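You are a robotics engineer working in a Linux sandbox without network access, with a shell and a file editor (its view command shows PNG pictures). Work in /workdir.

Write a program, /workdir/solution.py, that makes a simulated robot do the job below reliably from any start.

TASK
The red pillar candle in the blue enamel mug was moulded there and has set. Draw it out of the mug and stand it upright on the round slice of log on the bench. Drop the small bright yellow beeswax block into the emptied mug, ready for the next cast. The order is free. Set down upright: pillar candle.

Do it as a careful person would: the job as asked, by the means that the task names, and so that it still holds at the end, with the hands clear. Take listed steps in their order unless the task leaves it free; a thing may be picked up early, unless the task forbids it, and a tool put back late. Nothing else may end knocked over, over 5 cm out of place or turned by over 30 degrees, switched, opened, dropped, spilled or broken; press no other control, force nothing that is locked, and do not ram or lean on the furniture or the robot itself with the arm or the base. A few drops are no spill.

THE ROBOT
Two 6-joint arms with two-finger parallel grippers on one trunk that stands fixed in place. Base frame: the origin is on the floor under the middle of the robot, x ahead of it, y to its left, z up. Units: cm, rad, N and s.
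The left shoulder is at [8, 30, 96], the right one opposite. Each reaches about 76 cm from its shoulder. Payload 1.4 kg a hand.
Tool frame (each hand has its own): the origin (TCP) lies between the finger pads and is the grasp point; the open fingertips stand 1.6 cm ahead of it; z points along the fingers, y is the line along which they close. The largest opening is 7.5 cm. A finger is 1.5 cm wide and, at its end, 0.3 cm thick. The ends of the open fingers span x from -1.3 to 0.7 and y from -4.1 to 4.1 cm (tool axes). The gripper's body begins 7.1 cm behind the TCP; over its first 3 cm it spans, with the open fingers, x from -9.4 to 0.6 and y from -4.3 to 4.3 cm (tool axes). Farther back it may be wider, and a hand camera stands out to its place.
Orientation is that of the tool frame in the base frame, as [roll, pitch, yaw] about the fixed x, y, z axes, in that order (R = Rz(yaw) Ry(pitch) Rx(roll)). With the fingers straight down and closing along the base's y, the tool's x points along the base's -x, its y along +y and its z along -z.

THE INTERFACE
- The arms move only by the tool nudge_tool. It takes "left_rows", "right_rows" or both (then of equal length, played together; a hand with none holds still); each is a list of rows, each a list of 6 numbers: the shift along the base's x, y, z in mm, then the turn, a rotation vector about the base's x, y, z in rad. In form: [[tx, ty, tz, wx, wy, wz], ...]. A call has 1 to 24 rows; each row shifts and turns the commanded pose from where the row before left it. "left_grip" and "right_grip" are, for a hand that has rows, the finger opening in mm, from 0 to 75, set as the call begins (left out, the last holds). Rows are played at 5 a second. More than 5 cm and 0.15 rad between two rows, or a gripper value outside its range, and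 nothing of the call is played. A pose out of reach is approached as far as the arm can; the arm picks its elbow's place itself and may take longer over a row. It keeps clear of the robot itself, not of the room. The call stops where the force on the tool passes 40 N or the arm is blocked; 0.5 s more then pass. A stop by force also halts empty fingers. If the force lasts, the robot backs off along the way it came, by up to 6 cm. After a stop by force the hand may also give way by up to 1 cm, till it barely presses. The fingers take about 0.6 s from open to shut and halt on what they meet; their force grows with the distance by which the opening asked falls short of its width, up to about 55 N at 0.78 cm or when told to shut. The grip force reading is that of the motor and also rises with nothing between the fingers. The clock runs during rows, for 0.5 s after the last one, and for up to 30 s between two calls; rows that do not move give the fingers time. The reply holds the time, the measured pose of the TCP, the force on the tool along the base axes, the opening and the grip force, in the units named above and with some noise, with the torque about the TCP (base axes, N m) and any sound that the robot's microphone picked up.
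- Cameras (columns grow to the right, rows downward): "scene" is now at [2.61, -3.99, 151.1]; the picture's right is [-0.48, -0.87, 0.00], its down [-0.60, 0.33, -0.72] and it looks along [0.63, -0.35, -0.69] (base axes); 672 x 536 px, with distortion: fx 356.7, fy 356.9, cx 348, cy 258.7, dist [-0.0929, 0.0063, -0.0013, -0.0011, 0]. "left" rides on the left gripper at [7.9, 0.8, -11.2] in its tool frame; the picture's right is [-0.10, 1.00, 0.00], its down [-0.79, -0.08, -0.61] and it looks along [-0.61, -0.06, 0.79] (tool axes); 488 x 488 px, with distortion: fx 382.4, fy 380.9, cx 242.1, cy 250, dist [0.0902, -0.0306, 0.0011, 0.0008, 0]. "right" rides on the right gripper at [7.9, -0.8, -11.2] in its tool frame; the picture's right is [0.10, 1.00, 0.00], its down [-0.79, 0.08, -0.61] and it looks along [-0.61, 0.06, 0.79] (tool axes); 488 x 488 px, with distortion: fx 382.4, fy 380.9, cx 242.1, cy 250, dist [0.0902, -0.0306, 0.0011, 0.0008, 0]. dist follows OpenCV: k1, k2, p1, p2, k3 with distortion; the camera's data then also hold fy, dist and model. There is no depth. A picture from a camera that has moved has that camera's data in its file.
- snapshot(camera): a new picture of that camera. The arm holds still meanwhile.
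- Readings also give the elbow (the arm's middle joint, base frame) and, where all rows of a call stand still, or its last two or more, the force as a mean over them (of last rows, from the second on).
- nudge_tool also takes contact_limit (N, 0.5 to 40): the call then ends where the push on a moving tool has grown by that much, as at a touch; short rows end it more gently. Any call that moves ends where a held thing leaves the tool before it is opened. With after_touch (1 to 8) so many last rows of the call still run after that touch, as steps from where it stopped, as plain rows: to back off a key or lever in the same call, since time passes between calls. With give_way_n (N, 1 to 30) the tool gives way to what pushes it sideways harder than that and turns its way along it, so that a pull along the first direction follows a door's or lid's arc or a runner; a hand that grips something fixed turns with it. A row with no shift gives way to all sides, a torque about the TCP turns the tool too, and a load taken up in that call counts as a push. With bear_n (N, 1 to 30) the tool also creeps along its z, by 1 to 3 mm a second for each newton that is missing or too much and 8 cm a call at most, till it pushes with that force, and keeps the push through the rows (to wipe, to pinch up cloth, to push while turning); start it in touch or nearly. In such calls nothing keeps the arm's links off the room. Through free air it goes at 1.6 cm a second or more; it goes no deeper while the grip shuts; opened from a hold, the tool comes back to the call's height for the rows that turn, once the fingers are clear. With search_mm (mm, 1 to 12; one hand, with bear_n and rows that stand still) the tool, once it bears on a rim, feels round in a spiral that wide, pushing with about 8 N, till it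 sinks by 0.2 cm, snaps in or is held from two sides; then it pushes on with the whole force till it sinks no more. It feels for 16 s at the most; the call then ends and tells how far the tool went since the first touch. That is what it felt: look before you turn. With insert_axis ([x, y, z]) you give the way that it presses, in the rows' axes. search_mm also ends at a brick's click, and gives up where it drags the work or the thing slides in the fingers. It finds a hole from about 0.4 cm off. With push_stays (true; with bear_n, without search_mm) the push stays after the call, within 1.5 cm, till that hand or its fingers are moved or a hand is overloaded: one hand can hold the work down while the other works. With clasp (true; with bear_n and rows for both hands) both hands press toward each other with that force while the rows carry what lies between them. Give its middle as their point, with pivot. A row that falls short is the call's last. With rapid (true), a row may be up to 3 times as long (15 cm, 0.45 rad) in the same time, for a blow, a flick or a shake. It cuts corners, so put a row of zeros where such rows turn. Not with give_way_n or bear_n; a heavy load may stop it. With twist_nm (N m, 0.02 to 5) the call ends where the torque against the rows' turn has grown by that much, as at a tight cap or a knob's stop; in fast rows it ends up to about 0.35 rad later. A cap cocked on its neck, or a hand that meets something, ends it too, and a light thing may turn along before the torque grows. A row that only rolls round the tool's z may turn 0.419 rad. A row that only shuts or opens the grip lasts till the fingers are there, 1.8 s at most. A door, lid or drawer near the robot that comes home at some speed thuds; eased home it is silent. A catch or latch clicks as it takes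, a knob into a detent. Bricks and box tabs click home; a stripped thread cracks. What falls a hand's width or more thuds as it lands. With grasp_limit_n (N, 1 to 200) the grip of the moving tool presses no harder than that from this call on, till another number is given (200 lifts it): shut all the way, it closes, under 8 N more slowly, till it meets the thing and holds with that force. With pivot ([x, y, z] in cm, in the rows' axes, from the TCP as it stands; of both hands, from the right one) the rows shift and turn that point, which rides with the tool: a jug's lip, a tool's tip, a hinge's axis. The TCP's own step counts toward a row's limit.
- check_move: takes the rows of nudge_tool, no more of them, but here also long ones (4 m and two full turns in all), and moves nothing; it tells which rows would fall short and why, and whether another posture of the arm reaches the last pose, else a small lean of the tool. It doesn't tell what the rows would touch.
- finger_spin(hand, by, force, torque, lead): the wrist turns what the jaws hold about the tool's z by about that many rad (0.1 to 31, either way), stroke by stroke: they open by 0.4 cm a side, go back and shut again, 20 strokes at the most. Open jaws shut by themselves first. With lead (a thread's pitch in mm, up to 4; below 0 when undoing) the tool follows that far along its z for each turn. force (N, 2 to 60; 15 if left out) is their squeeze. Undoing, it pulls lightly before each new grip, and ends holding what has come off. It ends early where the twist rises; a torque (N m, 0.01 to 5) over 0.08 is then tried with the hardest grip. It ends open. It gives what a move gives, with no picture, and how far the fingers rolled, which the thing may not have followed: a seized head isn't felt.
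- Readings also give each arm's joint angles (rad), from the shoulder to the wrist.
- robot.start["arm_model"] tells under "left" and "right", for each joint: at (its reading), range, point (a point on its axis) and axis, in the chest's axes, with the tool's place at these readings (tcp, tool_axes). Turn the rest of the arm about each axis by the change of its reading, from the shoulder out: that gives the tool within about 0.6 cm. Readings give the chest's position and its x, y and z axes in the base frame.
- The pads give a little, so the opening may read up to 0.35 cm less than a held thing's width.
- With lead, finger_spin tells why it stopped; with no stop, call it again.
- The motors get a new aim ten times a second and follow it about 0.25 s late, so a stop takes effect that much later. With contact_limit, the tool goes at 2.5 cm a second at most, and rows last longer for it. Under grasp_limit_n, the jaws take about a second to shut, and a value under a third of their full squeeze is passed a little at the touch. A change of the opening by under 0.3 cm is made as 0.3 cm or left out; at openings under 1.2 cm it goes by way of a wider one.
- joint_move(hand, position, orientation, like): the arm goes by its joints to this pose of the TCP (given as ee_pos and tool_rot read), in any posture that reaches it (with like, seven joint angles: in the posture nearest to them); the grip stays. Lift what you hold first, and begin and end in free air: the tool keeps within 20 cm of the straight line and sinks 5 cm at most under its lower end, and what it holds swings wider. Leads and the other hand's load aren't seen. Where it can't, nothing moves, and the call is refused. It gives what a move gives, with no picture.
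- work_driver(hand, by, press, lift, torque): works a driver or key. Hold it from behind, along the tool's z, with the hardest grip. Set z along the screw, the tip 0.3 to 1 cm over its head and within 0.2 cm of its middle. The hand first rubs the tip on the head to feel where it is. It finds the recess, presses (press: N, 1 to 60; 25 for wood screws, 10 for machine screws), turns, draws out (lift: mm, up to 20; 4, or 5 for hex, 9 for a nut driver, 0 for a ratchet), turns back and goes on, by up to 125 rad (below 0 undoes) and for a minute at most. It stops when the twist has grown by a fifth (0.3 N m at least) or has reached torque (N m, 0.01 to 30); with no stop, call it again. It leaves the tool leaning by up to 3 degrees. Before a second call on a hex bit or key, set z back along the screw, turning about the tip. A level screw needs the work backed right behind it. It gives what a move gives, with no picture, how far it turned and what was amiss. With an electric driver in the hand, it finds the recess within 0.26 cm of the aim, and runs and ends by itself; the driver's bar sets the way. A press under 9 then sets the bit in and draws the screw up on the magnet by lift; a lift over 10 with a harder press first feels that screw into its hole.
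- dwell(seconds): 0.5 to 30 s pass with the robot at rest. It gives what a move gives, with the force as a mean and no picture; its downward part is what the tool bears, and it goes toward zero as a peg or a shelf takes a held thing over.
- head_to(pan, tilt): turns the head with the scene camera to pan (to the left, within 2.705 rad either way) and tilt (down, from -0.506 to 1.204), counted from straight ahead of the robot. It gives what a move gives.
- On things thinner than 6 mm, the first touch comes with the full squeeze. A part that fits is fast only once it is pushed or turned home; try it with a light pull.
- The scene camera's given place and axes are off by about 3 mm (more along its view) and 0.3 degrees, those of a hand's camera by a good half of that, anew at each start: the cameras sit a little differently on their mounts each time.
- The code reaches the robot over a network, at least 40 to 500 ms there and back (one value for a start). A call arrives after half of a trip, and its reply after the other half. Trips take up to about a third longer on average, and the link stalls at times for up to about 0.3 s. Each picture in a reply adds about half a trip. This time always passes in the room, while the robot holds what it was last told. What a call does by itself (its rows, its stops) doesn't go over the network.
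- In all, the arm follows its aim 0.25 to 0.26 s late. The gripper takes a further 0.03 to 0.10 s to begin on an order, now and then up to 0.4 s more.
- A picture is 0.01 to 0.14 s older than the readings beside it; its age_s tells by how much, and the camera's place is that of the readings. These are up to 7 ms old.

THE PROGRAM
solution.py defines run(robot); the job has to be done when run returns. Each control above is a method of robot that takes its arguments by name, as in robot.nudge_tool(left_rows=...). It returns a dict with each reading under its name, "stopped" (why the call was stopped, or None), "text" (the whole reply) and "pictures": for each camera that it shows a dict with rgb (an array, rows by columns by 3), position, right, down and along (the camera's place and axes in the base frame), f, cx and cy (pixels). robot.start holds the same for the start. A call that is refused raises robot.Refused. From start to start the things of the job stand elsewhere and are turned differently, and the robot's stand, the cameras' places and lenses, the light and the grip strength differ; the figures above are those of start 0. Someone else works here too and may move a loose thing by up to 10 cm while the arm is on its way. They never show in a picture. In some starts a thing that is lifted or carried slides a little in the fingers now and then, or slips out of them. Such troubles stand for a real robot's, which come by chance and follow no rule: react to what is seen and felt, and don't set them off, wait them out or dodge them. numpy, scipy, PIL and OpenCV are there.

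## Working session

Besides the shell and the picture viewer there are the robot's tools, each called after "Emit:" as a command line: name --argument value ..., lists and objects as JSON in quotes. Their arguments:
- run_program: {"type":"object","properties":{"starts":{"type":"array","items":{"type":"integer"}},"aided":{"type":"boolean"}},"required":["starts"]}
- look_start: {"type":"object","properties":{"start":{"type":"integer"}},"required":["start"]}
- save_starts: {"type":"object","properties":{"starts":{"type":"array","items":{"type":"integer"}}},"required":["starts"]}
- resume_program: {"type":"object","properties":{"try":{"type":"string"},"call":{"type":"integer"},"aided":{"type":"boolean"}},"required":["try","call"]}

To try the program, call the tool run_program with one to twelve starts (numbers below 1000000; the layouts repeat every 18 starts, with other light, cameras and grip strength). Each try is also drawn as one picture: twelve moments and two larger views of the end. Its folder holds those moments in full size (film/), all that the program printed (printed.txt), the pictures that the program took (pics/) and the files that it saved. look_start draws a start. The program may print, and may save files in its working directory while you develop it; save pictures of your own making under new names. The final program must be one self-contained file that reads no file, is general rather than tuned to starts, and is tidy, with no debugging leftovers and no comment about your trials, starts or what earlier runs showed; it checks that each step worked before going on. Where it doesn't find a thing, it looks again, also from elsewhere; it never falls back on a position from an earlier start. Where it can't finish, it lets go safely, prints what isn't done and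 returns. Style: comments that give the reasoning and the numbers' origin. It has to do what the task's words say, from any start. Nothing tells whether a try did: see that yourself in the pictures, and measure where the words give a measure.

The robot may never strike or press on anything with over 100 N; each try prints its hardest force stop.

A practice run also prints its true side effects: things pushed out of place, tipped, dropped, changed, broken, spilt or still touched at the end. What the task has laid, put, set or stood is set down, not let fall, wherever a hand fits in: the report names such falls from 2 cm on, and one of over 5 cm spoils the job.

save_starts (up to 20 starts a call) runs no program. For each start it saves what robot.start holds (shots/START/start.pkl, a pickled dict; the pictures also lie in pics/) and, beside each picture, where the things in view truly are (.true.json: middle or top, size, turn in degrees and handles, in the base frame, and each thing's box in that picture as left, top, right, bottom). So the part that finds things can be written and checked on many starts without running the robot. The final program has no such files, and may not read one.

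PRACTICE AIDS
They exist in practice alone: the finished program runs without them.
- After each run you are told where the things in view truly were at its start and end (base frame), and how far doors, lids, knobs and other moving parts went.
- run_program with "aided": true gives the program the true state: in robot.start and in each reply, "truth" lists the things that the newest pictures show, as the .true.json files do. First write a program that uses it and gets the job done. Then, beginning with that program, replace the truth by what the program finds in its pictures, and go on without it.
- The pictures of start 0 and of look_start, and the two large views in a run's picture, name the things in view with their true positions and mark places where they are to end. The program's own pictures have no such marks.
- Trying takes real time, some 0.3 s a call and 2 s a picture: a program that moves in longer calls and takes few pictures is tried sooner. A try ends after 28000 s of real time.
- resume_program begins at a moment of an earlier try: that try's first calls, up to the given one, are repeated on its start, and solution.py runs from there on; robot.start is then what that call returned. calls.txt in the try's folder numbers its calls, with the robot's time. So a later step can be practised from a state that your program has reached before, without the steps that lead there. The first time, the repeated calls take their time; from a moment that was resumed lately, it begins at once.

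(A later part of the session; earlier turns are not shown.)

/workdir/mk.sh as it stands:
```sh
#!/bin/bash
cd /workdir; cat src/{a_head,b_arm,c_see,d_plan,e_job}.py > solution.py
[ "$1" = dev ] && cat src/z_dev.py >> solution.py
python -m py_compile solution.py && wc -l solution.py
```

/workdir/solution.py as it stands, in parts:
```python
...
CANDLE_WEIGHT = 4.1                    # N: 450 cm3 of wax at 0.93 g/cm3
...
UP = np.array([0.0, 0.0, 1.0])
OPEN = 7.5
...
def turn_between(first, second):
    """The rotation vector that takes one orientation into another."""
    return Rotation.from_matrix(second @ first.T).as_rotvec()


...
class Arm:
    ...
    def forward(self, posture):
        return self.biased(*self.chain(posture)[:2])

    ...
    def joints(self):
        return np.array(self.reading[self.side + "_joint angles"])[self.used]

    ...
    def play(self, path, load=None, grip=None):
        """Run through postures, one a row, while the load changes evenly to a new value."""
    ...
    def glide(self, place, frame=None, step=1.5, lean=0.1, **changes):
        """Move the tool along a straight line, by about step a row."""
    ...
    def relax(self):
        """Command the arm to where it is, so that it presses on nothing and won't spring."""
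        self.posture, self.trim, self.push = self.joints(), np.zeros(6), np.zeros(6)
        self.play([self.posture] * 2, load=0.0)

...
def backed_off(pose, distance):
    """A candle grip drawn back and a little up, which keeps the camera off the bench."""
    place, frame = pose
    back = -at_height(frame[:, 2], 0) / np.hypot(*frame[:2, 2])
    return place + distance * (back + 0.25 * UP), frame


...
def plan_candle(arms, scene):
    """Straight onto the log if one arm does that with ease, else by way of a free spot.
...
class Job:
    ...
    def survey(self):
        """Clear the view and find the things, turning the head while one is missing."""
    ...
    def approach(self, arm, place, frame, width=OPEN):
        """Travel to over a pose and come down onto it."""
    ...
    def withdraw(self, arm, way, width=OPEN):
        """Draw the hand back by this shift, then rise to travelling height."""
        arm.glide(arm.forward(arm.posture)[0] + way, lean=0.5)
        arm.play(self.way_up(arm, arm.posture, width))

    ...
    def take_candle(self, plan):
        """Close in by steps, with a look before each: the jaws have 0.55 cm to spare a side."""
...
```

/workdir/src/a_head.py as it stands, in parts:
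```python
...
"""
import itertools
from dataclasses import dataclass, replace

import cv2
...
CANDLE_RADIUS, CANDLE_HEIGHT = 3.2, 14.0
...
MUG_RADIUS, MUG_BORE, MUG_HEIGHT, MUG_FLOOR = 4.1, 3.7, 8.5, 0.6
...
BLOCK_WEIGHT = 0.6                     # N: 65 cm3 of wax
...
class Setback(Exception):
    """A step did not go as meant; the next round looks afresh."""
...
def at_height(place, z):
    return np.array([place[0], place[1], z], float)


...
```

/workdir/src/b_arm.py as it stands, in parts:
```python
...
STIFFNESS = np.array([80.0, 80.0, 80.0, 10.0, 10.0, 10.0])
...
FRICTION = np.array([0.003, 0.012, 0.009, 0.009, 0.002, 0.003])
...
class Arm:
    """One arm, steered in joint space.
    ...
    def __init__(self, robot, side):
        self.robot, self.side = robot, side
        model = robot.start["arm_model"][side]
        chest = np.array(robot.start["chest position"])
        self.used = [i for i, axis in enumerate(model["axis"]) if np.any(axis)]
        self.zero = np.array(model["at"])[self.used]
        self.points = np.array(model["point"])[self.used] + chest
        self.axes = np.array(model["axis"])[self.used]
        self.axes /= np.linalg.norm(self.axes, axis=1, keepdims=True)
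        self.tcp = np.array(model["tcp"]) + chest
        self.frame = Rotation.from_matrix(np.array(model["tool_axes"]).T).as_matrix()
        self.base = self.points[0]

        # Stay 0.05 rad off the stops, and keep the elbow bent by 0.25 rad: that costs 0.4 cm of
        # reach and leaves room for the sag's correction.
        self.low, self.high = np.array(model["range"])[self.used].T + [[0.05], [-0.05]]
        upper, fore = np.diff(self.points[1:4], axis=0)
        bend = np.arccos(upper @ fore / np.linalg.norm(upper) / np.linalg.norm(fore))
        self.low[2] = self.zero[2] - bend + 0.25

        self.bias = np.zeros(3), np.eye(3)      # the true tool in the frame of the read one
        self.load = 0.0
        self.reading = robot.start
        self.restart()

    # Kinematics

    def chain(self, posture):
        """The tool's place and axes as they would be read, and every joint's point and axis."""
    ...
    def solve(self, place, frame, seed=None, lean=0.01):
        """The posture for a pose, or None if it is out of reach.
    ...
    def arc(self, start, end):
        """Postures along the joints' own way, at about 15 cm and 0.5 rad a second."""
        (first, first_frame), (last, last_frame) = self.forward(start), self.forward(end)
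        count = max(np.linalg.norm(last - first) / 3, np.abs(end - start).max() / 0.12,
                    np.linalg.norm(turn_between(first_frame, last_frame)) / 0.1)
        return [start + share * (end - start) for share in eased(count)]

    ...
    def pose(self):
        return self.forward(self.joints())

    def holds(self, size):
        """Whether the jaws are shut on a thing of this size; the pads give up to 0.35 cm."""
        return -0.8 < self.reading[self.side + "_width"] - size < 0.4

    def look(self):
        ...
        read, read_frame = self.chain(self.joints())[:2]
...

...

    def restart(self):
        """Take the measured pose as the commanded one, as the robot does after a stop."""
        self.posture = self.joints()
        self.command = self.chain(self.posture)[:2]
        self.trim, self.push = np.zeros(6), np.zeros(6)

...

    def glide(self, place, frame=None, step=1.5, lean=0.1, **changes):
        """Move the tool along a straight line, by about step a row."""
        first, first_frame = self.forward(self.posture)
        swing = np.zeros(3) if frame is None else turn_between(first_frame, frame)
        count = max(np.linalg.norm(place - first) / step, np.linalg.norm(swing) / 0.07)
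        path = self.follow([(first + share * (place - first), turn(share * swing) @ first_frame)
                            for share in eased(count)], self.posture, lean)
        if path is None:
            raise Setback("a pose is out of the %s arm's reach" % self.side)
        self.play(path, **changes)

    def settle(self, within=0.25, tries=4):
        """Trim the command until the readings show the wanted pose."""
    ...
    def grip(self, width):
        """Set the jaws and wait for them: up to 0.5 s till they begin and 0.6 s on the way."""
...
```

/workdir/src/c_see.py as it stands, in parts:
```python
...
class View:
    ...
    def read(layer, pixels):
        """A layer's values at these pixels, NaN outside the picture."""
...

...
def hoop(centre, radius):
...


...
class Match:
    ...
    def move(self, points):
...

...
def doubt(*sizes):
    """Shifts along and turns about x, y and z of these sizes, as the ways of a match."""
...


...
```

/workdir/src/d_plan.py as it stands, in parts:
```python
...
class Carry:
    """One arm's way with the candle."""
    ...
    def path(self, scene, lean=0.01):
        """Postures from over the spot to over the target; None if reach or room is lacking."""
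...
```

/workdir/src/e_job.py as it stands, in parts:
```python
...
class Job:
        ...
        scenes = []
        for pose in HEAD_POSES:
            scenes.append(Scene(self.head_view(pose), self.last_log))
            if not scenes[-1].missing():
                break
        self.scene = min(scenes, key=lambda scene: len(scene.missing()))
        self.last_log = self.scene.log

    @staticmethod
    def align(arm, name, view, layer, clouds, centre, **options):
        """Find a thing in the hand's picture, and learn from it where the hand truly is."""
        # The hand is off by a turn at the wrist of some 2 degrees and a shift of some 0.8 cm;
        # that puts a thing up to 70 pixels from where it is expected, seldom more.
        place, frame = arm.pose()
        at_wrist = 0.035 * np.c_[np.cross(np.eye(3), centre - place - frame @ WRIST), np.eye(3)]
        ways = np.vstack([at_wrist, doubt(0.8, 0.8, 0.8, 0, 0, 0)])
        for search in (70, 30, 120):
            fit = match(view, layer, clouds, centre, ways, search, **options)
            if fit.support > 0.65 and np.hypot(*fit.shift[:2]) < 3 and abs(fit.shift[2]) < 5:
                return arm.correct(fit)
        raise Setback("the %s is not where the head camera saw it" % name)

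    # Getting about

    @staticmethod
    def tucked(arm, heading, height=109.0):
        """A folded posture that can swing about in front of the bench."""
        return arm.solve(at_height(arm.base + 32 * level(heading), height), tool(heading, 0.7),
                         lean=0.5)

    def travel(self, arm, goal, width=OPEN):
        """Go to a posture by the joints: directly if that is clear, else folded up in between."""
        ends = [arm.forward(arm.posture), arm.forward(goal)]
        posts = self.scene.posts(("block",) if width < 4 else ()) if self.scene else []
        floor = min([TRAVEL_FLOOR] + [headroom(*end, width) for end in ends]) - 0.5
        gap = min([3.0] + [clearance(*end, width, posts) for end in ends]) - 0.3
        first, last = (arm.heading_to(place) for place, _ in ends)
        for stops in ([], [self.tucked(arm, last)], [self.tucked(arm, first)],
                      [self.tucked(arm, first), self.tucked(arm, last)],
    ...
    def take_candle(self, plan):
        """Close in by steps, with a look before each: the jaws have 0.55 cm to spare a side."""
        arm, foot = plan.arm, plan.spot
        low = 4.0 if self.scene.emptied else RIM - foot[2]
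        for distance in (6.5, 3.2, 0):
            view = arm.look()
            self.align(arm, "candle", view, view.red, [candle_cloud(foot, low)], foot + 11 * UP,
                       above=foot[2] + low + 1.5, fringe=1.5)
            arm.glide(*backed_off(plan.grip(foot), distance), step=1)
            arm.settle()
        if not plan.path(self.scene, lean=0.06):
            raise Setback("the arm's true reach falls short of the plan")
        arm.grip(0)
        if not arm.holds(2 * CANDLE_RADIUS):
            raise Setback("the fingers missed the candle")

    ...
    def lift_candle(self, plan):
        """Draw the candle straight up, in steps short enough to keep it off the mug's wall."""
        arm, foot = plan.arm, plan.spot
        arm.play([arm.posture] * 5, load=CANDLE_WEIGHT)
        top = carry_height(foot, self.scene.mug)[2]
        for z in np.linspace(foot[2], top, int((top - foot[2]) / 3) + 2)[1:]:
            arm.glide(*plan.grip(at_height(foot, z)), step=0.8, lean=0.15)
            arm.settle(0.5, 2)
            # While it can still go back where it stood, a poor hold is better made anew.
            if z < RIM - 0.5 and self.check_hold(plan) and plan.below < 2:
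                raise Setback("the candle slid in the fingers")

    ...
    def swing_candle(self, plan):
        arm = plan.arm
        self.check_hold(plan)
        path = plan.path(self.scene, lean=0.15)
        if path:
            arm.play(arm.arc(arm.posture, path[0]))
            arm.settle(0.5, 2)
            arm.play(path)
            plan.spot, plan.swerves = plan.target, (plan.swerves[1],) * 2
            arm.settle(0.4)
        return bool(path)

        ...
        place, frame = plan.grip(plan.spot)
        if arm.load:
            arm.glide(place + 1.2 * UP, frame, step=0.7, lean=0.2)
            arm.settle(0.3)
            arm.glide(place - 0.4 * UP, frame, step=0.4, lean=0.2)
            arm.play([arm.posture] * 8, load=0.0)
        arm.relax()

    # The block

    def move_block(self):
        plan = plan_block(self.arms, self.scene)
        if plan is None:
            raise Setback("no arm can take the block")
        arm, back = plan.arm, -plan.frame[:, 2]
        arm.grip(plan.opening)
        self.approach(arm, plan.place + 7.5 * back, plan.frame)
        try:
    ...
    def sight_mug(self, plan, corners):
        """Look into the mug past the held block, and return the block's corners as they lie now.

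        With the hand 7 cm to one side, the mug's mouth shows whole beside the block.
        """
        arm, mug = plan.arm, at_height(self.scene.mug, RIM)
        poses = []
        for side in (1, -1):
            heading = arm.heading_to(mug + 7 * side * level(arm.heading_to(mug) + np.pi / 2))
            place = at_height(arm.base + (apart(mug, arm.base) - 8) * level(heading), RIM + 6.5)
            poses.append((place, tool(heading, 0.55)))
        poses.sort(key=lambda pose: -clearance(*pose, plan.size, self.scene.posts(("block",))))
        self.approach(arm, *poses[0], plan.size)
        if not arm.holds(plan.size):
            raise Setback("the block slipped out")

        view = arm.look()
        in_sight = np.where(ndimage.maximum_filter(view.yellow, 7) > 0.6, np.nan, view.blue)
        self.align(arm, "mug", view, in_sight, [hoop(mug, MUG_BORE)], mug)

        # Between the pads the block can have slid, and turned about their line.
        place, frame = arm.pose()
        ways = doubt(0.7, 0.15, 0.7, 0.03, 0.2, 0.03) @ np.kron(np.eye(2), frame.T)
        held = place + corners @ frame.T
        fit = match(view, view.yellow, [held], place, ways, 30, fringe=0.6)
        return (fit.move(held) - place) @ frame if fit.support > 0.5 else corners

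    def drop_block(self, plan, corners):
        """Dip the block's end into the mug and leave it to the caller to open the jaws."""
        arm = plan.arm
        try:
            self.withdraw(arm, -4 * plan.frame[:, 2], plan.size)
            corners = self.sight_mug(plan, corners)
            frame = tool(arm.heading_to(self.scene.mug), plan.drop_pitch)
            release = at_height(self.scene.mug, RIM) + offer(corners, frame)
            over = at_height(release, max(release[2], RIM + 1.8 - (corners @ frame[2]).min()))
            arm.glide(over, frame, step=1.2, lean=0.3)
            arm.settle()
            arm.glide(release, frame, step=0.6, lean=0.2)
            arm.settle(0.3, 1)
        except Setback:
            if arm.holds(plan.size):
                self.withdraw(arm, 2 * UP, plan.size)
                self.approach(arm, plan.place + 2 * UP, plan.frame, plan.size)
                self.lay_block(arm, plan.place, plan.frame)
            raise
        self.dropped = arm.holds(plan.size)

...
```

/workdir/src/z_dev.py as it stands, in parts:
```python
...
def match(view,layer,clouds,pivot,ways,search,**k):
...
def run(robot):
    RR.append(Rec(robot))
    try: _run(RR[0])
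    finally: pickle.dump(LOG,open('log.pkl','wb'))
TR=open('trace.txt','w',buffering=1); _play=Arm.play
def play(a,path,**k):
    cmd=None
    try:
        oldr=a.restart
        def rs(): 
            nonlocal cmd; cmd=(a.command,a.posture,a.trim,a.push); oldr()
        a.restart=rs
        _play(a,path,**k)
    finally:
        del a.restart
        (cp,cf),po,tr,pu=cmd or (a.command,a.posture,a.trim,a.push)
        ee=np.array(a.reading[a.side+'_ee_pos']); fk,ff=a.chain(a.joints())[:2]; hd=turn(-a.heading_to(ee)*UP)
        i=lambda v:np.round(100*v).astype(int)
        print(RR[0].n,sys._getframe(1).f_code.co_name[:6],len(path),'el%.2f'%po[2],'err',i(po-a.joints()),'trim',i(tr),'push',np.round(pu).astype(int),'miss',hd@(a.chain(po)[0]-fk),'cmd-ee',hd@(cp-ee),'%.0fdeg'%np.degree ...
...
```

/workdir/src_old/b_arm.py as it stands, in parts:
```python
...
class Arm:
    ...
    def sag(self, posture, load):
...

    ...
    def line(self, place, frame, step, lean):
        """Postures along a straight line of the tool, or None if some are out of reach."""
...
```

```bash
cd /workdir && cat t18.py | head -30; cat > t19.py <<'EOF'
import pickle,numpy as np
exec(open('src/a_head.py').read()+open('src/b_arm.py').read()+open('src/c_see.py').read()+open('src/d_plan.py').read())
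np.set_printoptions(precision=2,suppress=True,linewidth=190)
class R: start=pickle.load(open('shots/4/start.pkl','rb'))
m=R.start['arm_model']['right']; print(np.array(m['range']).T, np.array(m['axis']).T, np.array(m['point']).T,sep='\n')
a=Arm(R,'right'); a.bias=(np.array([0.9,-0.1,1.9]),np.eye(3))
p=Carry(a,np.radians(16),3.6,0.2,np.array([71.5,-6.9,92.6]),None,(-0.2,0))
q=None
for z in (92.6,95,98,101,104):
    q=a.solve(*p.grip(at_height(p.spot,z)),q,lean=0.2)
    place,_,points,axes=a.chain(q); sag=4.1*np.cross(axes,place-points)[:,2]/100/STIFFNESS
    print(z,q,sag,a.chain(q+sag)[0])
EOF
python t19.py
```

```text
import sys,pickle,json
exec(''.join(open(f'/workdir/src/{n}.py').read() for n in ('a_head','b_arm','c_see','d_plan','e_job')))
np.set_printoptions(precision=2,suppress=True,linewidth=170,legacy='1.25')
class W: pass
def scene(s):
    r=W(); r.start=pickle.load(open(f'/workdir/shots/{s}/start.pkl','rb'))
    T={t['name']:t for t in json.load(open(f'shots/{s}/pics/000_scene.true.json'))['things'] if 'centre' in t and t['centre'][2]>85}
    sc=Scene.__new__(Scene); sc.candle=np.array(T['pillar candle']['centre'])-[0,0,7]; sc.mug=at_height(sc.candle,92); sc.log=at_height(T['plain log slice']['centre'],LOG_TOP)
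    b=T.get('beeswax block'); sc.block=b and Block(np.array(b['centre']),turn(np.radians(b['yaw'])*UP)); sc.edge=46 if s==0 else 56 if s in (1,3,13,17) else 51; sc.room=np.full((len(AREA_X),len(AREA_Y)),50.)
    return [Arm(r,'left'),Arm(r,'right')],sc
if __name__=='__main__':
  for s in (6,7,11):
    arms,sc=scene(s); sc.candle=sc.log; p=plan_block(arms,sc); a=p.arm
    print(s,sc.block.centre,'cost %.0f'%p.cost,p.frame[:,2],p.lay is not None,'aside %.2f'%wrap(np.arctan2(p.frame[1,2],p.frame[0,2])-a.heading_to(p.place)),a.solve(p.place,p.frame),a.solve(p.place-7.5*p.frame[:,2],p.frame,lean=.3))
  print(a.low,a.high,a.zero)
  for s in range(18):
    arms,sc=scene(s); print(s,sc.mug[:2],[round(apart(sc.mug,a.base),1) for a in arms],'log',[round(apart(sc.log,a.base),1) for a in arms])
  a=arms[1]
  for z in (103,108,111,113,115):
    row=[]
    for p in (20,16,12,9,6,0,-6,-12):
        d=60
        while a.solve(at_height(a.base+d*level(.3),z),tool(.3,np.radians(p))) is not None: d+=.1
        row.append(d)
    print(z,np.array(row))
[[-2.58 -1.54  0.    0.03 -1.54  0.03 -2.06]
 [ 3.02  2.06  0.    3.05  1.54  3.11  2.06]]
[[ 0.    0.01  0.    0.01  0.01 -1.    0.  ]
 [ 0.    1.    0.    1.    1.    0.01 -0.01]
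 [ 1.    0.    0.    0.    0.   -0.   -1.  ]]
[[  6.     8.     8.    19.88  44.09  48.07  44.13]
 [-30.   -30.01 -30.01 -30.07 -30.19 -30.22 -30.22]
 [ -4.09   0.     0.    23.58  16.49   9.1    5.56]]
92.6 [0.4  0.86 0.86 0.13 1.82 0.07] [ 0.   -0.03 -0.02 -0.09  0.   -0.  ] [ 71.27  -6.75 109.74]
95 [0.4  0.87 0.76 0.22 1.82 0.07] [ 0.   -0.03 -0.02 -0.09  0.   -0.  ] [ 71.03  -6.82 112.12]
98 [0.4  0.8  0.83 0.15 1.83 0.06] [ 0.   -0.03 -0.02 -0.09  0.   -0.  ] [ 70.06  -7.01 115.11]
101 [0.41 0.73 0.89 0.1  1.84 0.04] [ 0.   -0.03 -0.02 -0.09  0.   -0.  ] [ 69.09  -7.2  118.03]
104 [0.42 0.68 0.92 0.05 1.85 0.02] [ 0.   -0.03 -0.02 -0.09  0.   -0.  ] [ 68.11  -7.39 120.89]
```

```bash
cd /workdir && ./mk.sh >/dev/null && cat >> solution.py <<'EOF'

def run(robot):
    np.set_printoptions(precision=1,suppress=True,linewidth=190,legacy='1.25')
    out=open('out.txt','w',buffering=1)
    job=Job(robot); job.survey(); plan=plan_candle(job.arms,job.scene); arm=plan.arm
    job.approach(arm,*backed_off(plan.grip(plan.spot),11)); job.take_candle(plan)
    st={'p':arm.chain(arm.joints())[0],'t':0}
    def show(tag):
        p,f=arm.chain(arm.joints())[:2]
        print(tag,'mv',p-st['p'],'gap %.1f'%np.linalg.norm(arm.command[0]-p),'%.3f'%np.linalg.norm(turn_between(f,arm.command[1])),'dt %.1f'%(arm.reading['time']-st['t']),'STOP '+arm.reading['stopped'][11:48] if arm.reading['stopped'] else '',file=out)
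        st['p']=p; st['t']=arm.reading['time']
    def resync(q):
        load=arm.load
        arm.reading=robot.dwell(seconds=0.5); show('   dwell')
        place,_,points,axes=arm.chain(q); sag=load*np.cross(axes,place-points)[:,2]/100/STIFFNESS
        arm.command=arm.chain(q+sag)[:2]; arm.posture=q; arm.push=np.zeros(6)
        like=np.array(arm.reading[arm.side+'_joint angles']); like[arm.used]=q+sag
        try:
            arm.reading=robot.joint_move(hand=arm.side,position=arm.command[0].tolist(),orientation=Rotation.from_matrix(arm.command[1]).as_euler('xyz').tolist(),like=like.tolist())
        except robot.Refused as e: print('refused',e,file=out)
        show('   resynced miss %s w %.2f'%(arm.chain(q)[0]-arm.chain(arm.joints())[0],arm.reading[arm.side+'_width']))
    def go(place,frame,tag,**k):
        for _ in range(3):
            try: arm.glide(place,frame,lean=0.2,**k); show(tag); return
            except Setback: show(tag); resync(arm.joints())
    arm.play([arm.posture]*5,load=CANDLE_WEIGHT); show('loaded')
    go(*plan.grip(at_height(plan.spot,104)),'up',step=0.9)
    mid=at_height(plan.spot+0.6*(plan.target-plan.spot),104)
    go(*plan.grip(mid),'mid',step=1)
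    home=arm.posture
    def raw(rows,ax=2,**k):
        R=np.zeros((len(rows),6)); R[:,ax]=rows
        arm.reading=robot.nudge_tool(**{arm.side+'_rows':R.tolist()},**k)
        arm.command=(arm.command[0]+R[:,:3].sum(0)/10,arm.command[1])
        show(f'ax{ax} {rows if len(rows)<6 else str(rows[0])+"x"+str(len(rows))} {k or ""}')
        if arm.reading['stopped']: resync(home); return True
    for rows in ([1],[3],[3,0],[10],[10,0],[10,0,0,0,0],[20],[20,0,0,0,0],[2]*10,[0.5]*10):
        if not raw([20,10]) and not raw(rows): raw([-30-sum(rows)])
    for rows in ([3,0],[10,0,0,0,0]):
        if not raw([20,10]) and not raw(rows,1) and not raw([-r for r in rows],1): raw([-30])
    for rows in ([3,0],[0.5]*10):
        if not raw([20,10]) and not raw(rows,rapid=True): raw([-30-sum(rows)])
    go(*plan.grip(at_height(plan.target,98)),'over',step=1); plan.spot=plan.target
    place, frame = plan.grip(plan.spot)
    go(place - 0.4 * UP, frame,'down', step=0.6); arm.play([arm.posture] * 8, load=0.0); arm.relax(); arm.grip(OPEN)
    place, frame = arm.forward(arm.posture); job.withdraw(arm, backed_off((place, frame), 9)[0] - place)
EOF
python -m py_compile solution.py
```

```text
(no output)
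```

Emit:
run_program --starts '[4]' --aided true

```text
start 4: the program ran to its end; ended at 135 s after 84 calls; force stops 0; side effects: none; picture: runs/015_start4/film.png
truly, at the start (base frame, cm): pillar candle middle [70.4, -7.0, 99.6], turned -90.0 degrees; plain log slice middle [58.8, 9.8, 92.7], turned -162.0 degrees; beeswax block middle [59.0, -12.6, 93.5], turned -173.0 degrees; wicked candle jar middle [67.4, 29.0, 95.5], turned -90.0 degrees; beeswax block middle [68.6, 32.0, 73.0], turned -98.0 degrees; beeswax block middle [68.5, 23.1, 73.0], turned -100.0 degrees; beeswax block middle [68.5, -22.1, 73.0], turned -94.0 degrees; beeswax block middle [68.5, 41.1, 73.0], turned -100.0 degrees; birdhouse front middle [60.0, 63.0, 92.9], turned 2.0 degrees; enamel mug middle [72.3, -7.0, 96.3], turned 0.0 degrees; electric branding iron middle [79.2, -33.0, 95.6], turned 0.0 degrees; craft drawer middle [73.3, 6.0, 74.5], slid to 0.0 (shut 0.0, open 42.0)
truly, at the end (base frame, cm): pillar candle middle [57.3, 9.1, 100.4], turned -72.0 degrees; plain log slice middle [58.8, 9.8, 92.7], turned -162.0 degrees; enamel mug middle [72.3, -7.0, 96.3], turned 0.0 degrees; wicked candle jar middle [67.4, 29.0, 95.5], turned -90.0 degrees; birdhouse front middle [60.0, 63.0, 92.9], turned 2.0 degrees; wax spigot middle [83.5, 23.1, 108.3], turned to 0.0 degrees (shut 0.0, open 80.0); craft drawer middle [73.3, 6.0, 74.5], slid to 0.0 (shut 0.0, open 42.0); wax melter dial middle [88.2, 18.2, 98.0], turned to 0.0 degrees (shut 0.0, open 90.0); tumbler lid middle [92.5, -5.0, 107.2], turned to -0.0 degrees (shut 0.0, open 100.0); beeswax block middle [68.5, 23.1, 73.0], turned -100.0 degrees
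truly, parts that move: craft drawer slides from 0 (shut) to 420 (open) mm: 0 at the start, 0 to 0 on the way, 0 at the end; tumbler lid turns from 0 (shut) to 100 (open) degrees: -0 at the start, -0 to -0 on the way, -0 at the end; wax spigot turns from 0 (shut) to 80 (open) degrees: 0 at the start, 0 to 0 on the way, 0 at the end; wax melter dial turns from 0 (shut) to 90 (open) degrees: 0 at the start, 0 to 0 on the way, 0 at the end
```

```bash
cd /workdir && cut -c1-150 runs/015_start4/out.txt
```

```text
loaded mv [-0.   0.1  0.3] gap 4.6 0.131 dt 32.8 
up mv [-2.4 -0.3  8.1] gap 0.0 0.000 dt 4.2 STOP row 14 (right hand): the arm was bloc
   dwell mv [ 0. -0.  0.] gap 0.0 0.002 dt 1.4 
   resynced miss [-0.   0.  -0.3] w 6.19 mv [0.  0.  0.3] gap 5.3 0.144 dt 1.0 
up mv [-0.  -0.  -0.4] gap 0.0 0.000 dt 2.4 STOP row 5 (right hand): the arm was block
   dwell mv [0. 0. 0.] gap 0.0 0.000 dt 1.4 
   resynced miss [-0.  -0.  -0.2] w 6.19 mv [0.  0.  0.2] gap 5.3 0.145 dt 1.1 
up mv [ 0.1 -0.1  2.6] gap 7.1 0.178 dt 1.9 
mid mv [-7.3  9.7 -0.2] gap 6.3 0.163 dt 3.7 
ax2 [20, 10]  mv [-0.3 -0.1  4.2] gap 5.1 0.132 dt 1.2 
ax2 [1]  mv [-0.  -0.  -0.1] gap 5.3 0.139 dt 1.1 
ax2 [-31]  mv [ 0.2  0.1 -4.1] gap 6.3 0.167 dt 1.1 
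ax2 [20, 10]  mv [-0.3 -0.1  4.8] gap 4.5 0.124 dt 1.3 
ax2 [3]  mv [ 0.1 -0.1 -0. ] gap 4.8 0.134 dt 1.1 
ax2 [-33]  mv [ 0.2  0.3 -4.9] gap 6.4 0.167 dt 1.1 
ax2 [20, 10]  mv [-0.2 -0.1  4.8] gap 4.6 0.122 dt 1.2 
ax2 [3, 0]  mv [-0. -0. -0.] gap 4.9 0.134 dt 1.3 
ax2 [-33]  mv [ 0.2  0.2 -4.8] gap 6.4 0.170 dt 1.1 
ax2 [20, 10]  mv [-0.2 -0.2  4.5] gap 4.8 0.130 dt 1.3 
ax2 [10]  mv [-0.1 -0.1  1.3] gap 4.6 0.127 dt 1.1 
ax2 [-40]  mv [ 0.4  0.2 -6.2] gap 6.8 0.178 dt 1.0 
ax2 [20, 10]  mv [-0.2 -0.1  4.4] gap 5.4 0.139 dt 1.3 
ax2 [10, 0]  mv [-0.2 -0.1  1.8] gap 4.6 0.131 dt 1.3 
ax2 [-40]  mv [ 0.1  0.2 -5.8] gap 6.4 0.172 dt 1.1 
ax2 [20, 10]  mv [-0.1 -0.2  4.4] gap 4.9 0.130 dt 1.3 
ax2 [10, 0, 0, 0, 0]  mv [-0.1 -0.   1.3] gap 4.7 0.128 dt 1.9 
ax2 [-40]  mv [ 0.1  0.2 -6.2] gap 6.9 0.176 dt 1.0 
ax2 [20, 10]  mv [-0.2 -0.1  5.1] gap 4.8 0.124 dt 1.3 
ax2 [20]  mv [ 0.2 -0.   2. ] gap 4.7 0.127 dt 1.1 
ax2 [-50]  mv [ 0.4  0.4 -6.6] gap 6.4 0.173 dt 1.1 
ax2 [20, 10]  mv [-0.2 -0.2  4.5] gap 4.9 0.132 dt 1.2 
ax2 [20, 0, 0, 0, 0]  mv [ 0.1 -0.1  2.3] gap 4.6 0.125 dt 1.9 
ax2 [-50]  mv [ -0.1   0.1 -10.8] gap 10.4 0.290 dt 1.5 STOP row 1 (right hand): the arm was block
   dwell mv [0. 0. 0.] gap 10.4 0.290 dt 1.4 
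   resynced miss [-0.3 -0.2  2.4] w 6.19 mv [0.5 0.1 2. ] gap 7.9 0.201 dt 1.2 
ax2 [20, 10]  mv [-0.1 -0.   5.1] gap 5.8 0.149 dt 1.2 
ax2 2x10  mv [-0.1 -0.2  3. ] gap 4.8 0.138 dt 3.1 
ax2 [-50]  mv [ 0.1  0.2 -6.6] gap 6.4 0.178 dt 1.1 
ax2 [20, 10]  mv [-0.2 -0.2  5. ] gap 4.3 0.126 dt 1.3 
ax2 0.5x10  mv [-0.  0.  0.] gap 4.8 0.137 dt 2.9 
ax2 [-35.0]  mv [ 0.2  0.2 -5.3] gap 6.6 0.177 dt 1.0 
ax2 [20, 10]  mv [-0.2 -0.3  5.1] gap 4.5 0.127 dt 1.3 
ax1 [3, 0]  mv [-0.1  0.2 -0.2] gap 4.7 0.135 dt 1.3 
ax1 [-3, 0]  mv [ 0.1 -0.1 -0. ] gap 4.7 0.137 dt 1.3 
ax2 [-30]  mv [-0.2 -0.1 -8.2] gap 9.9 0.290 dt 1.6 STOP row 1 (right hand): the arm was block
   dwell mv [0. 0. 0.] gap 9.9 0.290 dt 1.3 
   resynced miss [-0.4 -0.3  1.6] w 6.19 mv [0.4 0.4 2.9] gap 7.1 0.182 dt 1.2 
ax2 [20, 10]  mv [-0.2 -0.2  5. ] gap 5.1 0.134 dt 1.2 
ax1 [10, 0, 0, 0, 0]  mv [-0.2  0.7  0.5] gap 4.6 0.129 dt 1.9 
ax1 [-10, 0, 0, 0, 0]  mv [ 0.2 -0.3 -1.2] gap 5.8 0.153 dt 1.9 
ax2 [-30]  mv [-0.1 -0.  -3.9] gap 6.7 0.172 dt 1.0 
ax2 [20, 10]  mv [-0.1 -0.2  4.7] gap 5.0 0.129 dt 1.3 
ax2 [3, 0] {'rapid': True} mv [ 0.  -0.1  0.4] gap 4.9 0.133 dt 1.3 
ax2 [-33]  mv [ 0.2  0.3 -4.6] gap 6.2 0.167 dt 1.1 
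ax2 [20, 10]  mv [-0.3 -0.   4.7] gap 4.5 0.124 dt 1.2 
ax2 0.5x10 {'rapid': True} mv [ 0.  -0.3  0.1] gap 4.9 0.135 dt 2.9 
ax2 [-35.0]  mv [-0.3  0.1 -8.6] gap 9.9 0.284 dt 1.6 STOP row 1 (right hand): the arm was block
   dwell mv [0. 0. 0.] gap 9.9 0.284 dt 1.3 
   resynced miss [-0.2 -0.3  2.2] w 6.19 mv [0.5 0.2 2.4] gap 7.6 0.195 dt 1.1 
over mv [-3.6  6.6 -3.1] gap 4.4 0.128 dt 3.1 
down mv [ 0.6  0.5 -4.5] gap 3.6 0.110 dt 2.9 
```

```bash
cd /workdir && cp -r src src_v2 && python - <<'EOF'
import re
p='src/b_arm.py'; s=open(p).read()
old=s[s.index("    def restart(self):"):s.index("    def glide(self")]
new='''    def sag(self):
        """How far the load bends each joint from its command."""
        place, _, points, axes = self.chain(self.posture)
        return self.load * np.cross(axes, place - points)[:, 2] / 100 / STIFFNESS

    def rows_to(self, aim):
        """The rows that take the command to a posture; each may hold 5 cm and 0.15 rad."""
        place, frame = self.chain(aim)[:2]
        row = np.r_[10 * (place - self.command[0]), turn_between(self.command[1], frame)]
        parts = int(max(np.linalg.norm(row[:3]) / 48, np.linalg.norm(row[3:]) / 0.145)) + 1
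        self.command = place, frame
        return [(row / parts).tolist()] * parts

    def play(self, path, load=None, grip=None, retry=True):
        """Run through postures, one a row, while the load changes evenly to a new value."""
        loads = np.linspace(self.load, self.load if load is None else load, len(path) + 1)[1:]
        jaws = {} if grip is None else {self.side + "_grip": 10 * grip}
        rows = []
        for number, (posture, self.load) in enumerate(zip(path, loads), 1):
            # Friction turns round as soon as a joint does; a trim holds only where it was learnt.
            moved, self.posture = posture - self.posture, posture
            self.push = np.clip(self.push + moved / 0.004, -1, 1)
            self.trim = self.trim * np.exp(-np.abs(moved) / 0.02)
            aim = posture + self.sag() + self.trim
            rows += self.rows_to(aim + FRICTION * self.push)
            if len(rows) < 20 and number < len(path):           # a call takes 24 rows
                continue
            # A call that ends with the tool 7 cm off its command counts as blocked. The candle's
            # weight and friction add up to that, but at rest friction's share isn't needed.
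            laden = self.load > BLOCK_WEIGHT
            if laden:
                rows += [[0.0] * 6] + self.rows_to(aim)
            self.reading = self.robot.nudge_tool(**{self.side + "_rows": rows}, **jaws)
            rows, stop = [], self.reading["stopped"]
            if stop:
                self.recover()
                if not (retry and laden and self.load and "blocked" in stop):
                    raise Setback("the %s arm stopped: %s" % (self.side, stop))
                self.play(self.arc(self.posture, posture), retry=False)

    def recover(self):
        """After a stop the command is unknown, as the arm sags on; a joint move sets it anew."""
        if not self.holds(2 * CANDLE_RADIUS):
            self.load = 0.0
        self.posture, self.trim, self.push = self.joints(), np.zeros(6), np.zeros(6)
        like = np.array(self.reading[self.side + "_joint angles"])
        like[self.used] += self.sag()
        place, frame = self.command = self.chain(like[self.used])[:2]
        try:
            self.reading = self.robot.joint_move(
                hand=self.side, position=place.tolist(), like=like.tolist(),
                orientation=Rotation.from_matrix(frame).as_euler("xyz").tolist())
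        except self.robot.Refused:
            pass                        # settle() then has to trim away what is left

'''
s=s.replace(old,new)
s=s.replace('''        self.reading = robot.start
        self.restart()
''','''        self.reading = robot.start
        self.posture, self.trim, self.push = self.joints(), np.zeros(6), np.zeros(6)
        self.command = self.chain(self.posture)[:2]
''')
open(p,'w').write(s)

p='src/e_job.py'; s=open(p).read()
s=s.replace('''        finally:
            if arm.holds(2 * CANDLE_RADIUS):
                self.stand_candle(plan)
            arm.grip(OPEN)
''','''        finally:
            self.stand_candle(plan)
''')
s=s.replace('''            arm.glide(*plan.grip(at_height(foot, z)), step=0.8, lean=0.15)
            arm.settle(0.5, 2)
''','''            arm.glide(*plan.grip(at_height(foot, z)), step=0.8, lean=0.15)
''')
s=s.replace('''            arm.play(arm.arc(arm.posture, path[0]))
            arm.settle(0.5, 2)
''','''            arm.play(arm.arc(arm.posture, path[0]))
            arm.settle(0.8, 2)
''')
s=s.replace('''            plan.spot, plan.swerves = plan.target, (plan.swerves[1],) * 2
            arm.settle(0.4)
''','''            plan.spot, plan.swerves = plan.target, (plan.swerves[1],) * 2
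''')
old=s[s.index('    @staticmethod\n    def stand_candle'):s.index("    # The block\n")]
new='''    @staticmethod
    def stand_candle(plan):
        """Lower the candle, hand its weight over and let go, whatever has gone wrong before.

        The arm gives 1.2 cm for each newton, so taking the weight out of the command is worth
        5 cm more of lowering: the foot comes to rest even where its height is judged wrongly.
        """
        arm = plan.arm
        place, frame = plan.grip(plan.spot)
        for _ in range(3):
            with suppress(Setback):
                if arm.load and arm.holds(2 * CANDLE_RADIUS):
                    arm.glide(place + 1.2 * UP, frame, step=0.7, lean=0.25)
                    arm.settle(0.3)
                    arm.glide(place - 0.4 * UP, frame, step=0.4, lean=0.25)
                break
        with suppress(Setback):
            if arm.load:
                arm.play([arm.posture] * 8, load=0.0)
            arm.relax()
        arm.grip(OPEN)

'''
s=s.replace(old,new)
old=s[s.index("        view = arm.look()\n        in_sight"):s.index("    def drop_block")]
new='''        # Between the pads the block can have slid, and turned about their line.
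        view, (place, frame) = arm.look(), arm.pose()
        ways = doubt(0.7, 0.15, 0.7, 0.03, 0.2, 0.03) @ np.kron(np.eye(2), frame.T)
        held = place + corners @ frame.T
        fit = match(view, view.yellow, [held], place, ways, 30, fringe=0.6)

        in_sight = np.where(ndimage.maximum_filter(view.yellow, 7) > 0.6, np.nan, view.blue)
        self.align(arm, "mug", view, in_sight, [hoop(mug, MUG_BORE)], mug)
        return (fit.move(held) - place) @ frame if fit.support > 0.5 else corners

'''
s=s.replace(old,new)
open(p,'w').write(s)

p='src/a_head.py'; s=open(p).read()
s=s.replace("import itertools\n","import itertools\nfrom contextlib import suppress\n")
open(p,'w').write(s)
p='src/b_arm.py'; s=open(p).read()
s=s.replace('''        try:
            self.reading = self.robot.joint_move(
                hand=self.side, position=place.tolist(), like=like.tolist(),
                orientation=Rotation.from_matrix(frame).as_euler("xyz").tolist())
        except self.robot.Refused:
            pass                        # settle() then has to trim away what is left
''','''        with suppress(self.robot.Refused):      # settle() then has to trim away what is left
            self.reading = self.robot.joint_move(
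                hand=self.side, position=place.tolist(), like=like.tolist(),
                orientation=Rotation.from_matrix(frame).as_euler("xyz").tolist())
''')
open(p,'w').write(s)

p='src/z_dev.py'; s=open(p).read()
s=s.replace("a.restart","a.recover")
s=s.replace("        del a.recover\n","        a.__dict__.pop('recover',None)\n")
open(p,'w').write(s)
EOF
./mk.sh dev; cat fake.py | head -70
```

```text
1366 solution.py
# offline motion test: perfect arms, scene from the truth, random tool bias learnt at the first look
import sys,pickle,json,time,traceback
exec(''.join(open(f'/workdir/src/{n}.py').read() for n in ('a_head','b_arm','c_see','d_plan','e_job')))
np.set_printoptions(precision=1,suppress=True,linewidth=170)
class W: pass
def trial(a):
    s,seed=a; rng=np.random.default_rng(seed*100+s); J=float(sys.argv[2])
    r=W(); r.start=pickle.load(open(f'/workdir/shots/{s}/start.pkl','rb'))
    T={t['name']:t for t in json.load(open(f'shots/{s}/pics/000_scene.true.json'))['things'] if 'centre' in t and t['centre'][2]>85}
    w=W(); jit=lambda:np.r_[rng.uniform(-J,J,2),0]
    w.candle=np.array(T['pillar candle']['centre'])-[0,0,7]+jit(); w.candle[2]=92.6; w.mug=at_height(w.candle,92); w.log=at_height(T['plain log slice']['centre'],LOG_TOP)+jit()
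    b=T.get('beeswax block') or BL[s]; w.block=Block(np.array(b['centre'])+jit(),turn((np.radians(b['yaw'])+rng.uniform(-J,J)*.3)*UP)); w.filled=False; w.held=None
    edge=45 if s==0 else 55 if s in (1,3,13,17) else 50
    out=[]; job=Job(r); w.gap=99; w.low=999; w.rows=0; w.jump=0
    for arm in job.arms:
        rot=rng.normal(0,[.015,.045,.04]); arm.truebias=(np.cross(rot,-WRIST)+rng.normal(0,.3,3)+[0,0,rng.normal(-.4,.5)],turn(rot)) if seed else arm.bias
    def play(self,path,load=None,grip=None):
        for p in path:
            w.jump=max(w.jump,np.abs(p-self.posture).max()); self.posture=p; w.rows+=1
            pose=self.forward(p)
            if job.scene:
                wd=w.width if w.held=='block' else OPEN
                g=clearance(*pose,wd,job.scene.posts(('block','candle','rim','mug') if w.step=='c' else ('block','rim','mug') if w.held else ('block',)) )
                if w.step=='c' or True: w.gap=min(w.gap,g)
                w.low=min(w.low,headroom(*pose,tips=False))
        if load is not None: self.load=load
        if grip==0: w.held='candle' if w.step=='c' else 'block'; w.width=6.4 if w.step=='c' else 3.6; w.rel=self.forward(self.posture)
        elif grip and w.held:
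            p,f=self.forward(self.posture)
            if w.held=='candle':
                c=p+f@w.rel[1].T@(w.candle-w.rel[0]); w.candle=at_height(c,LOG_TOP if apart(c,w.log)<4 else 92.6 if apart(c,w.mug)<1 else BENCH); out.append(f'{self.side[0]}C{c[0]:.0f},{c[1]:.0f}p{np.degrees(-np.arcsin(f[2,2])):.0f}')
            else:
                Rm=f@w.rel[1].T; w.block=Block(p+Rm@(w.block.centre-w.rel[0]),Rm@w.block.frame)
                out.append(f'{self.side[0]}B{np.degrees(np.arcsin(abs(w.block.frame[2,0]))):.0f}')
                if apart(w.block.centre,w.mug)<3: w.filled=True; w.block=None
                else: w.block=Block(at_height(w.block.centre,93.5),turn(np.arctan2(w.block.frame[1,0],w.block.frame[0,0])*UP))
            w.held=None
    Arm.play=play; Arm.joints=lambda self:getattr(self,'posture',self.zero); Arm.holds=lambda self,size:w.held is not None
    V=W(); V.red=V.yellow=V.blue=np.zeros((9,9)); Arm.look=lambda self:V
    def align(arm,*a,**k): arm.bias=arm.truebias
    Job.align=staticmethod(align); Job.check_hold=staticmethod(lambda plan:0); Job.head_view=lambda s,p:None
    g=globals(); g['find_log']=lambda *a:None; g['match']=lambda *a,**k:Match(0,np.zeros((1,6)),np.zeros(1))
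    def init(sc,view,last):
        sc.candle,sc.mug,sc.log,sc.block,sc.filled=w.candle,w.mug,w.log,w.block,w.filled; sc.emptied=apart(w.candle,w.mug)>2; sc.edge=edge+1; sc.room=np.full((len(AREA_X),len(AREA_Y)),50.)
    Scene.__init__=init
    w.step='c'; t=time.time(); job.survey()
    for i in range(7):
        st=job.next_step()
        if st is None: break
        w.step='c' if 'candle' in st.__name__ else 'b'
        try: st()
        except Setback as e:
            m='!'+str(e)[:20]+'@'+traceback.extract_tb(e.__traceback__)[-2].name
            if m in out: break
            out.append(m)
        job.survey()
    return f"{s}/{seed} {'OK ' if not job.undone() else 'FAIL'} {' '.join(out)} gap {w.gap:.1f} low {w.low:.1f} jump {w.jump:.2f} rows {w.rows} {time.time()-t:.0f}s".replace('[ ','[').replace('  ',' ')
BL={}
import glob
for d in glob.glob('runs/0[01]*/log.pkl'):
    s=int(d.split('start')[1].split('/')[0])
    if not any('beeswax block'==t['name'] and t['centre'][2]>85 for t in json.load(open(f'shots/{s}/pics/000_scene.true.json'))['things']) and s not in BL:
        try: BL[s]=pickle.load(open(d,'rb'))[0]['truth']['beeswax block']
        except Exception: pass
if __name__=='__main__':
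    from multiprocessing import Pool
    S=eval(sys.argv[3]) if len(sys.argv)>3 else range(18)
    with Pool(2,maxtasksperchild=1) as p:
        for o in p.imap(trial,[(s,k) for s in S for k in eval(sys.argv[1])],1): print(o)
```

Emit:
run_program --starts '[4,17,9,14]' --aided true

```text
start 4: the program ran to its end; ended at 127 s after 69 calls; force stops 0; side effects: none; picture: runs/016_start4/film.png
truly, at the start (base frame, cm): pillar candle middle [70.4, -7.0, 99.6], turned -90.0 degrees; plain log slice middle [58.8, 9.8, 92.7], turned -162.0 degrees; beeswax block middle [59.0, -12.6, 93.5], turned -173.0 degrees; wicked candle jar middle [67.4, 29.0, 95.5], turned -90.0 degrees; beeswax block middle [68.6, 32.0, 73.0], turned -98.0 degrees; beeswax block middle [68.5, 23.1, 73.0], turned -100.0 degrees; beeswax block middle [68.5, -22.1, 73.0], turned -94.0 degrees; beeswax block middle [68.5, 41.1, 73.0], turned -100.0 degrees; birdhouse front middle [60.0, 63.0, 92.9], turned 2.0 degrees; enamel mug middle [72.3, -7.0, 96.3], turned 0.0 degrees; electric branding iron middle [79.2, -33.0, 95.6], turned 0.0 degrees; craft drawer middle [73.3, 6.0, 74.5], slid to 0.0 (shut 0.0, open 42.0)
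truly, at the end (base frame, cm): pillar candle middle [59.1, 9.3, 100.4], turned -61.0 degrees; plain log slice middle [58.8, 9.8, 92.7], turned -162.0 degrees; beeswax block middle [69.2, -8.2, 95.6], turned 172.0 degrees; old horseshoe middle [59.7, -53.0, 92.5], turned -90.0 degrees; birdhouse front middle [60.0, 63.0, 92.9], turned 2.0 degrees; wicked candle jar middle [67.4, 29.0, 95.5], turned -90.0 degrees
truly, parts that move: craft drawer slides from 0 (shut) to 420 (open) mm: 0 at the start, 0 to 0 on the way, 0 at the end; tumbler lid turns from 0 (shut) to 100 (open) degrees: -0 at the start, -0 to -0 on the way, -0 at the end; wax spigot turns from 0 (shut) to 80 (open) degrees: 0 at the start, 0 to 0 on the way, 0 at the end; wax melter dial turns from 0 (shut) to 90 (open) degrees: 0 at the start, 0 to 0 on the way, 0 at the end
Done: the candle stands on the log and the block is in the mug.

start 17: the program ran to its end; ended at 266 s after 167 calls; force stops 0; side effects: candle tipped; candle was dropped, not set down; picture: runs/016_start17/film.png
truly, at the start (base frame, cm): pillar candle middle [72.6, -12.0, 99.6], turned -90.0 degrees; plain log slice middle [70.4, 6.5, 92.7], turned 105.0 degrees; beeswax block middle [60.8, -30.9, 93.5], turned 85.0 degrees; wicked candle jar middle [69.6, 24.0, 95.5], turned -90.0 degrees; birdhouse front middle [65.0, 58.0, 92.9], turned 2.0 degrees; old horseshoe middle [64.7, -58.0, 92.5], turned -90.0 degrees; enamel mug middle [74.5, -12.0, 96.3], turned 0.0 degrees
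truly, at the end (base frame, cm): pillar candle middle [15.0, -16.0, 7.7], turned -74.0 degrees; plain log slice middle [70.4, 6.5, 92.7], turned 105.0 degrees; beeswax block middle [72.8, -11.6, 95.8], turned 13.0 degrees; camp mug top [72.8, -11.8, 92.6], turned -1.0 degrees; birdhouse front middle [65.0, 58.0, 92.9], turned 2.0 degrees; old horseshoe middle [64.7, -58.0, 92.5], turned -90.0 degrees
truly, parts that move: tumbler switch turns from 0 (shut) to 50 (open) degrees: 0 at the start, 0 to 0 on the way, 0 at the end; branding iron switch turns from 0 (shut) to 50 (open) degrees: -0 at the start, -0 to -0 on the way, -0 at the end; tumbler lid turns from 0 (shut) to 100 (open) degrees: -0 at the start, -0 to -0 on the way, -0 at the end; craft drawer slides from 0 (shut) to 420 (open) mm: 0 at the start, 0 to 0 on the way, 0 at the end; wax spigot turns from 0 (shut) to 80 (open) degrees: 0 at the start, 0 to 0 on the way, 0 at the end; wax melter dial turns from 0 (shut) to 90 (open) degrees: 0 at the start, 0 to 0 on the way, 0 at the end; wire wheel switch turns from 0 (shut) to 50 (open) degrees: -0 at the start, -0 to -0 on the way, -0 at the end
Looking again: the right arm stopped: stopped in row 7 (right hand): the held thing left the tool; the commanded pose is now the measured one
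Looking again: the right arm stopped: stopped in row 5 (right hand): the held thing left the tool; the commanded pose is now the measured one
Looking again: the left arm stopped: stopped in row 10 (left hand): the held thing left the tool; the commanded pose is now the measured one
Not done: the candle does not stand on the log (not found: candle)

start 9: the program ran to its end; ended at 175 s after 90 calls; force stops 0; side effects: none; picture: runs/016_start9/film.png
truly, at the start (base frame, cm): pillar candle middle [63.0, -18.8, 99.6], turned -90.0 degrees; plain log slice middle [71.1, 3.0, 92.7], turned 80.0 degrees; beeswax block middle [55.7, -28.3, 93.5], turned 82.0 degrees; wicked candle jar middle [60.0, 17.2, 95.5], turned -90.0 degrees; enamel mug middle [64.9, -18.8, 96.3], turned 0.0 degrees; beeswax block middle [68.6, 27.0, 73.0], turned -98.0 degrees; beeswax block middle [68.5, 36.1, 73.0], turned -100.0 degrees; beeswax block middle [68.5, 18.1, 73.0], turned -100.0 degrees; electric branding iron middle [79.2, -38.0, 95.6], turned 0.0 degrees
truly, at the end (base frame, cm): pillar candle middle [71.0, 2.7, 100.4], turned -62.0 degrees; plain log slice middle [71.1, 3.0, 92.7], turned 80.0 degrees; beeswax block middle [62.5, -17.6, 95.6], turned 35.0 degrees; birdhouse front middle [60.0, 58.0, 92.9], turned 2.0 degrees; old horseshoe middle [59.7, -58.0, 92.5], turned -90.0 degrees; birch block middle [60.0, 78.0, 94.5], turned -86.0 degrees; wicked candle jar middle [60.0, 17.2, 95.5], turned -90.0 degrees; enamel mug middle [64.9, -18.7, 96.3], turned 0.0 degrees
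truly, parts that move: tumbler lid turns from 0 (shut) to 100 (open) degrees: -0 at the start, -0 to -0 on the way, -0 at the end; craft drawer slides from 0 (shut) to 420 (open) mm: 0 at the start, 0 to 0 on the way, 0 at the end; branding iron switch turns from 0 (shut) to 50 (open) degrees: -0 at the start, -0 to -0 on the way, -0 at the end; wax melter dial turns from 0 (shut) to 90 (open) degrees: 0 at the start, 0 to 0 on the way, 0 at the end; wax spigot turns from 0 (shut) to 80 (open) degrees: 0 at the start, 0 to 0 on the way, 0 at the end; tumbler switch turns from 0 (shut) to 50 (open) degrees: 0 at the start, 0 to 0 on the way, 0 at the end
Done: the candle stands on the log and the block is in the mug.

start 14: the program ran to its end; ended at 102 s after 63 calls; force stops 0; side effects: none; picture: runs/016_start14/film.png
truly, at the start (base frame, cm): pillar candle middle [63.0, -8.4, 99.6], turned -90.0 degrees; plain log slice middle [64.4, 11.0, 92.7], turned 26.0 degrees; beeswax block middle [64.5, -17.8, 93.5], turned 179.0 degrees; wicked candle jar middle [60.0, 27.6, 95.5], turned -90.0 degrees; old horseshoe middle [59.7, -48.0, 92.5], turned -90.0 degrees; beeswax block middle [68.5, 28.1, 73.0], turned -100.0 degrees; enamel mug middle [64.9, -8.4, 96.3], turned 0.0 degrees; beeswax block middle [68.3, 19.2, 73.0], turned -97.0 degrees; beeswax block middle [68.5, -17.1, 73.0], turned -94.0 degrees; craft drawer middle [73.3, 11.0, 74.5], slid to 0.0 (shut 0.0, open 42.0); electric branding iron middle [79.2, -28.0, 95.6], turned 0.0 degrees; birdhouse front middle [60.0, 68.0, 92.9], turned 2.0 degrees; branding iron switch middle [82.0, -28.0, 99.4], turned to -0.0 degrees (shut 0.0, open 50.0); wire wheel switch middle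 [72.0, -60.0, 95.0], turned to -0.0 degrees (shut 0.0, open 50.0)
truly, at the end (base frame, cm): pillar candle middle [64.9, 10.8, 100.4], turned -74.0 degrees; plain log slice middle [64.4, 11.0, 92.7], turned 26.0 degrees; beeswax block middle [62.0, -8.4, 95.6], turned -162.0 degrees; old horseshoe middle [59.7, -48.0, 92.5], turned -90.0 degrees; wicked candle jar middle [60.0, 27.6, 95.5], turned -90.0 degrees; birdhouse front middle [60.0, 68.0, 92.9], turned 2.0 degrees; polish slurry jug middle [61.0, -75.8, 96.0], turned -90.0 degrees; wire wheel switch middle [72.0, -60.0, 95.0], turned to -0.0 degrees (shut 0.0, open 50.0)
truly, parts that move: craft drawer slides from 0 (shut) to 420 (open) mm: 0 at the start, 0 to 0 on the way, 0 at the end; branding iron switch turns from 0 (shut) to 50 (open) degrees: -0 at the start, -0 to -0 on the way, -0 at the end; wire wheel switch turns from 0 (shut) to 50 (open) degrees: -0 at the start, -0 to -0 on the way, -0 at the end; tumbler lid turns from 0 (shut) to 100 (open) degrees: -0 at the start, -0 to -0 on the way, -0 at the end; wax spigot turns from 0 (shut) to 80 (open) degrees: 0 at the start, 0 to 0 on the way, 0 at the end; wax melter dial turns from 0 (shut) to 90 (open) degrees: 0 at the start, 0 to 0 on the way, 0 at the end; tumbler switch turns from 0 (shut) to 50 (open) degrees: 0 at the start, 0 to 0 on the way, 0 at the end
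Done: the candle stands on the log and the block is in the mug.
```

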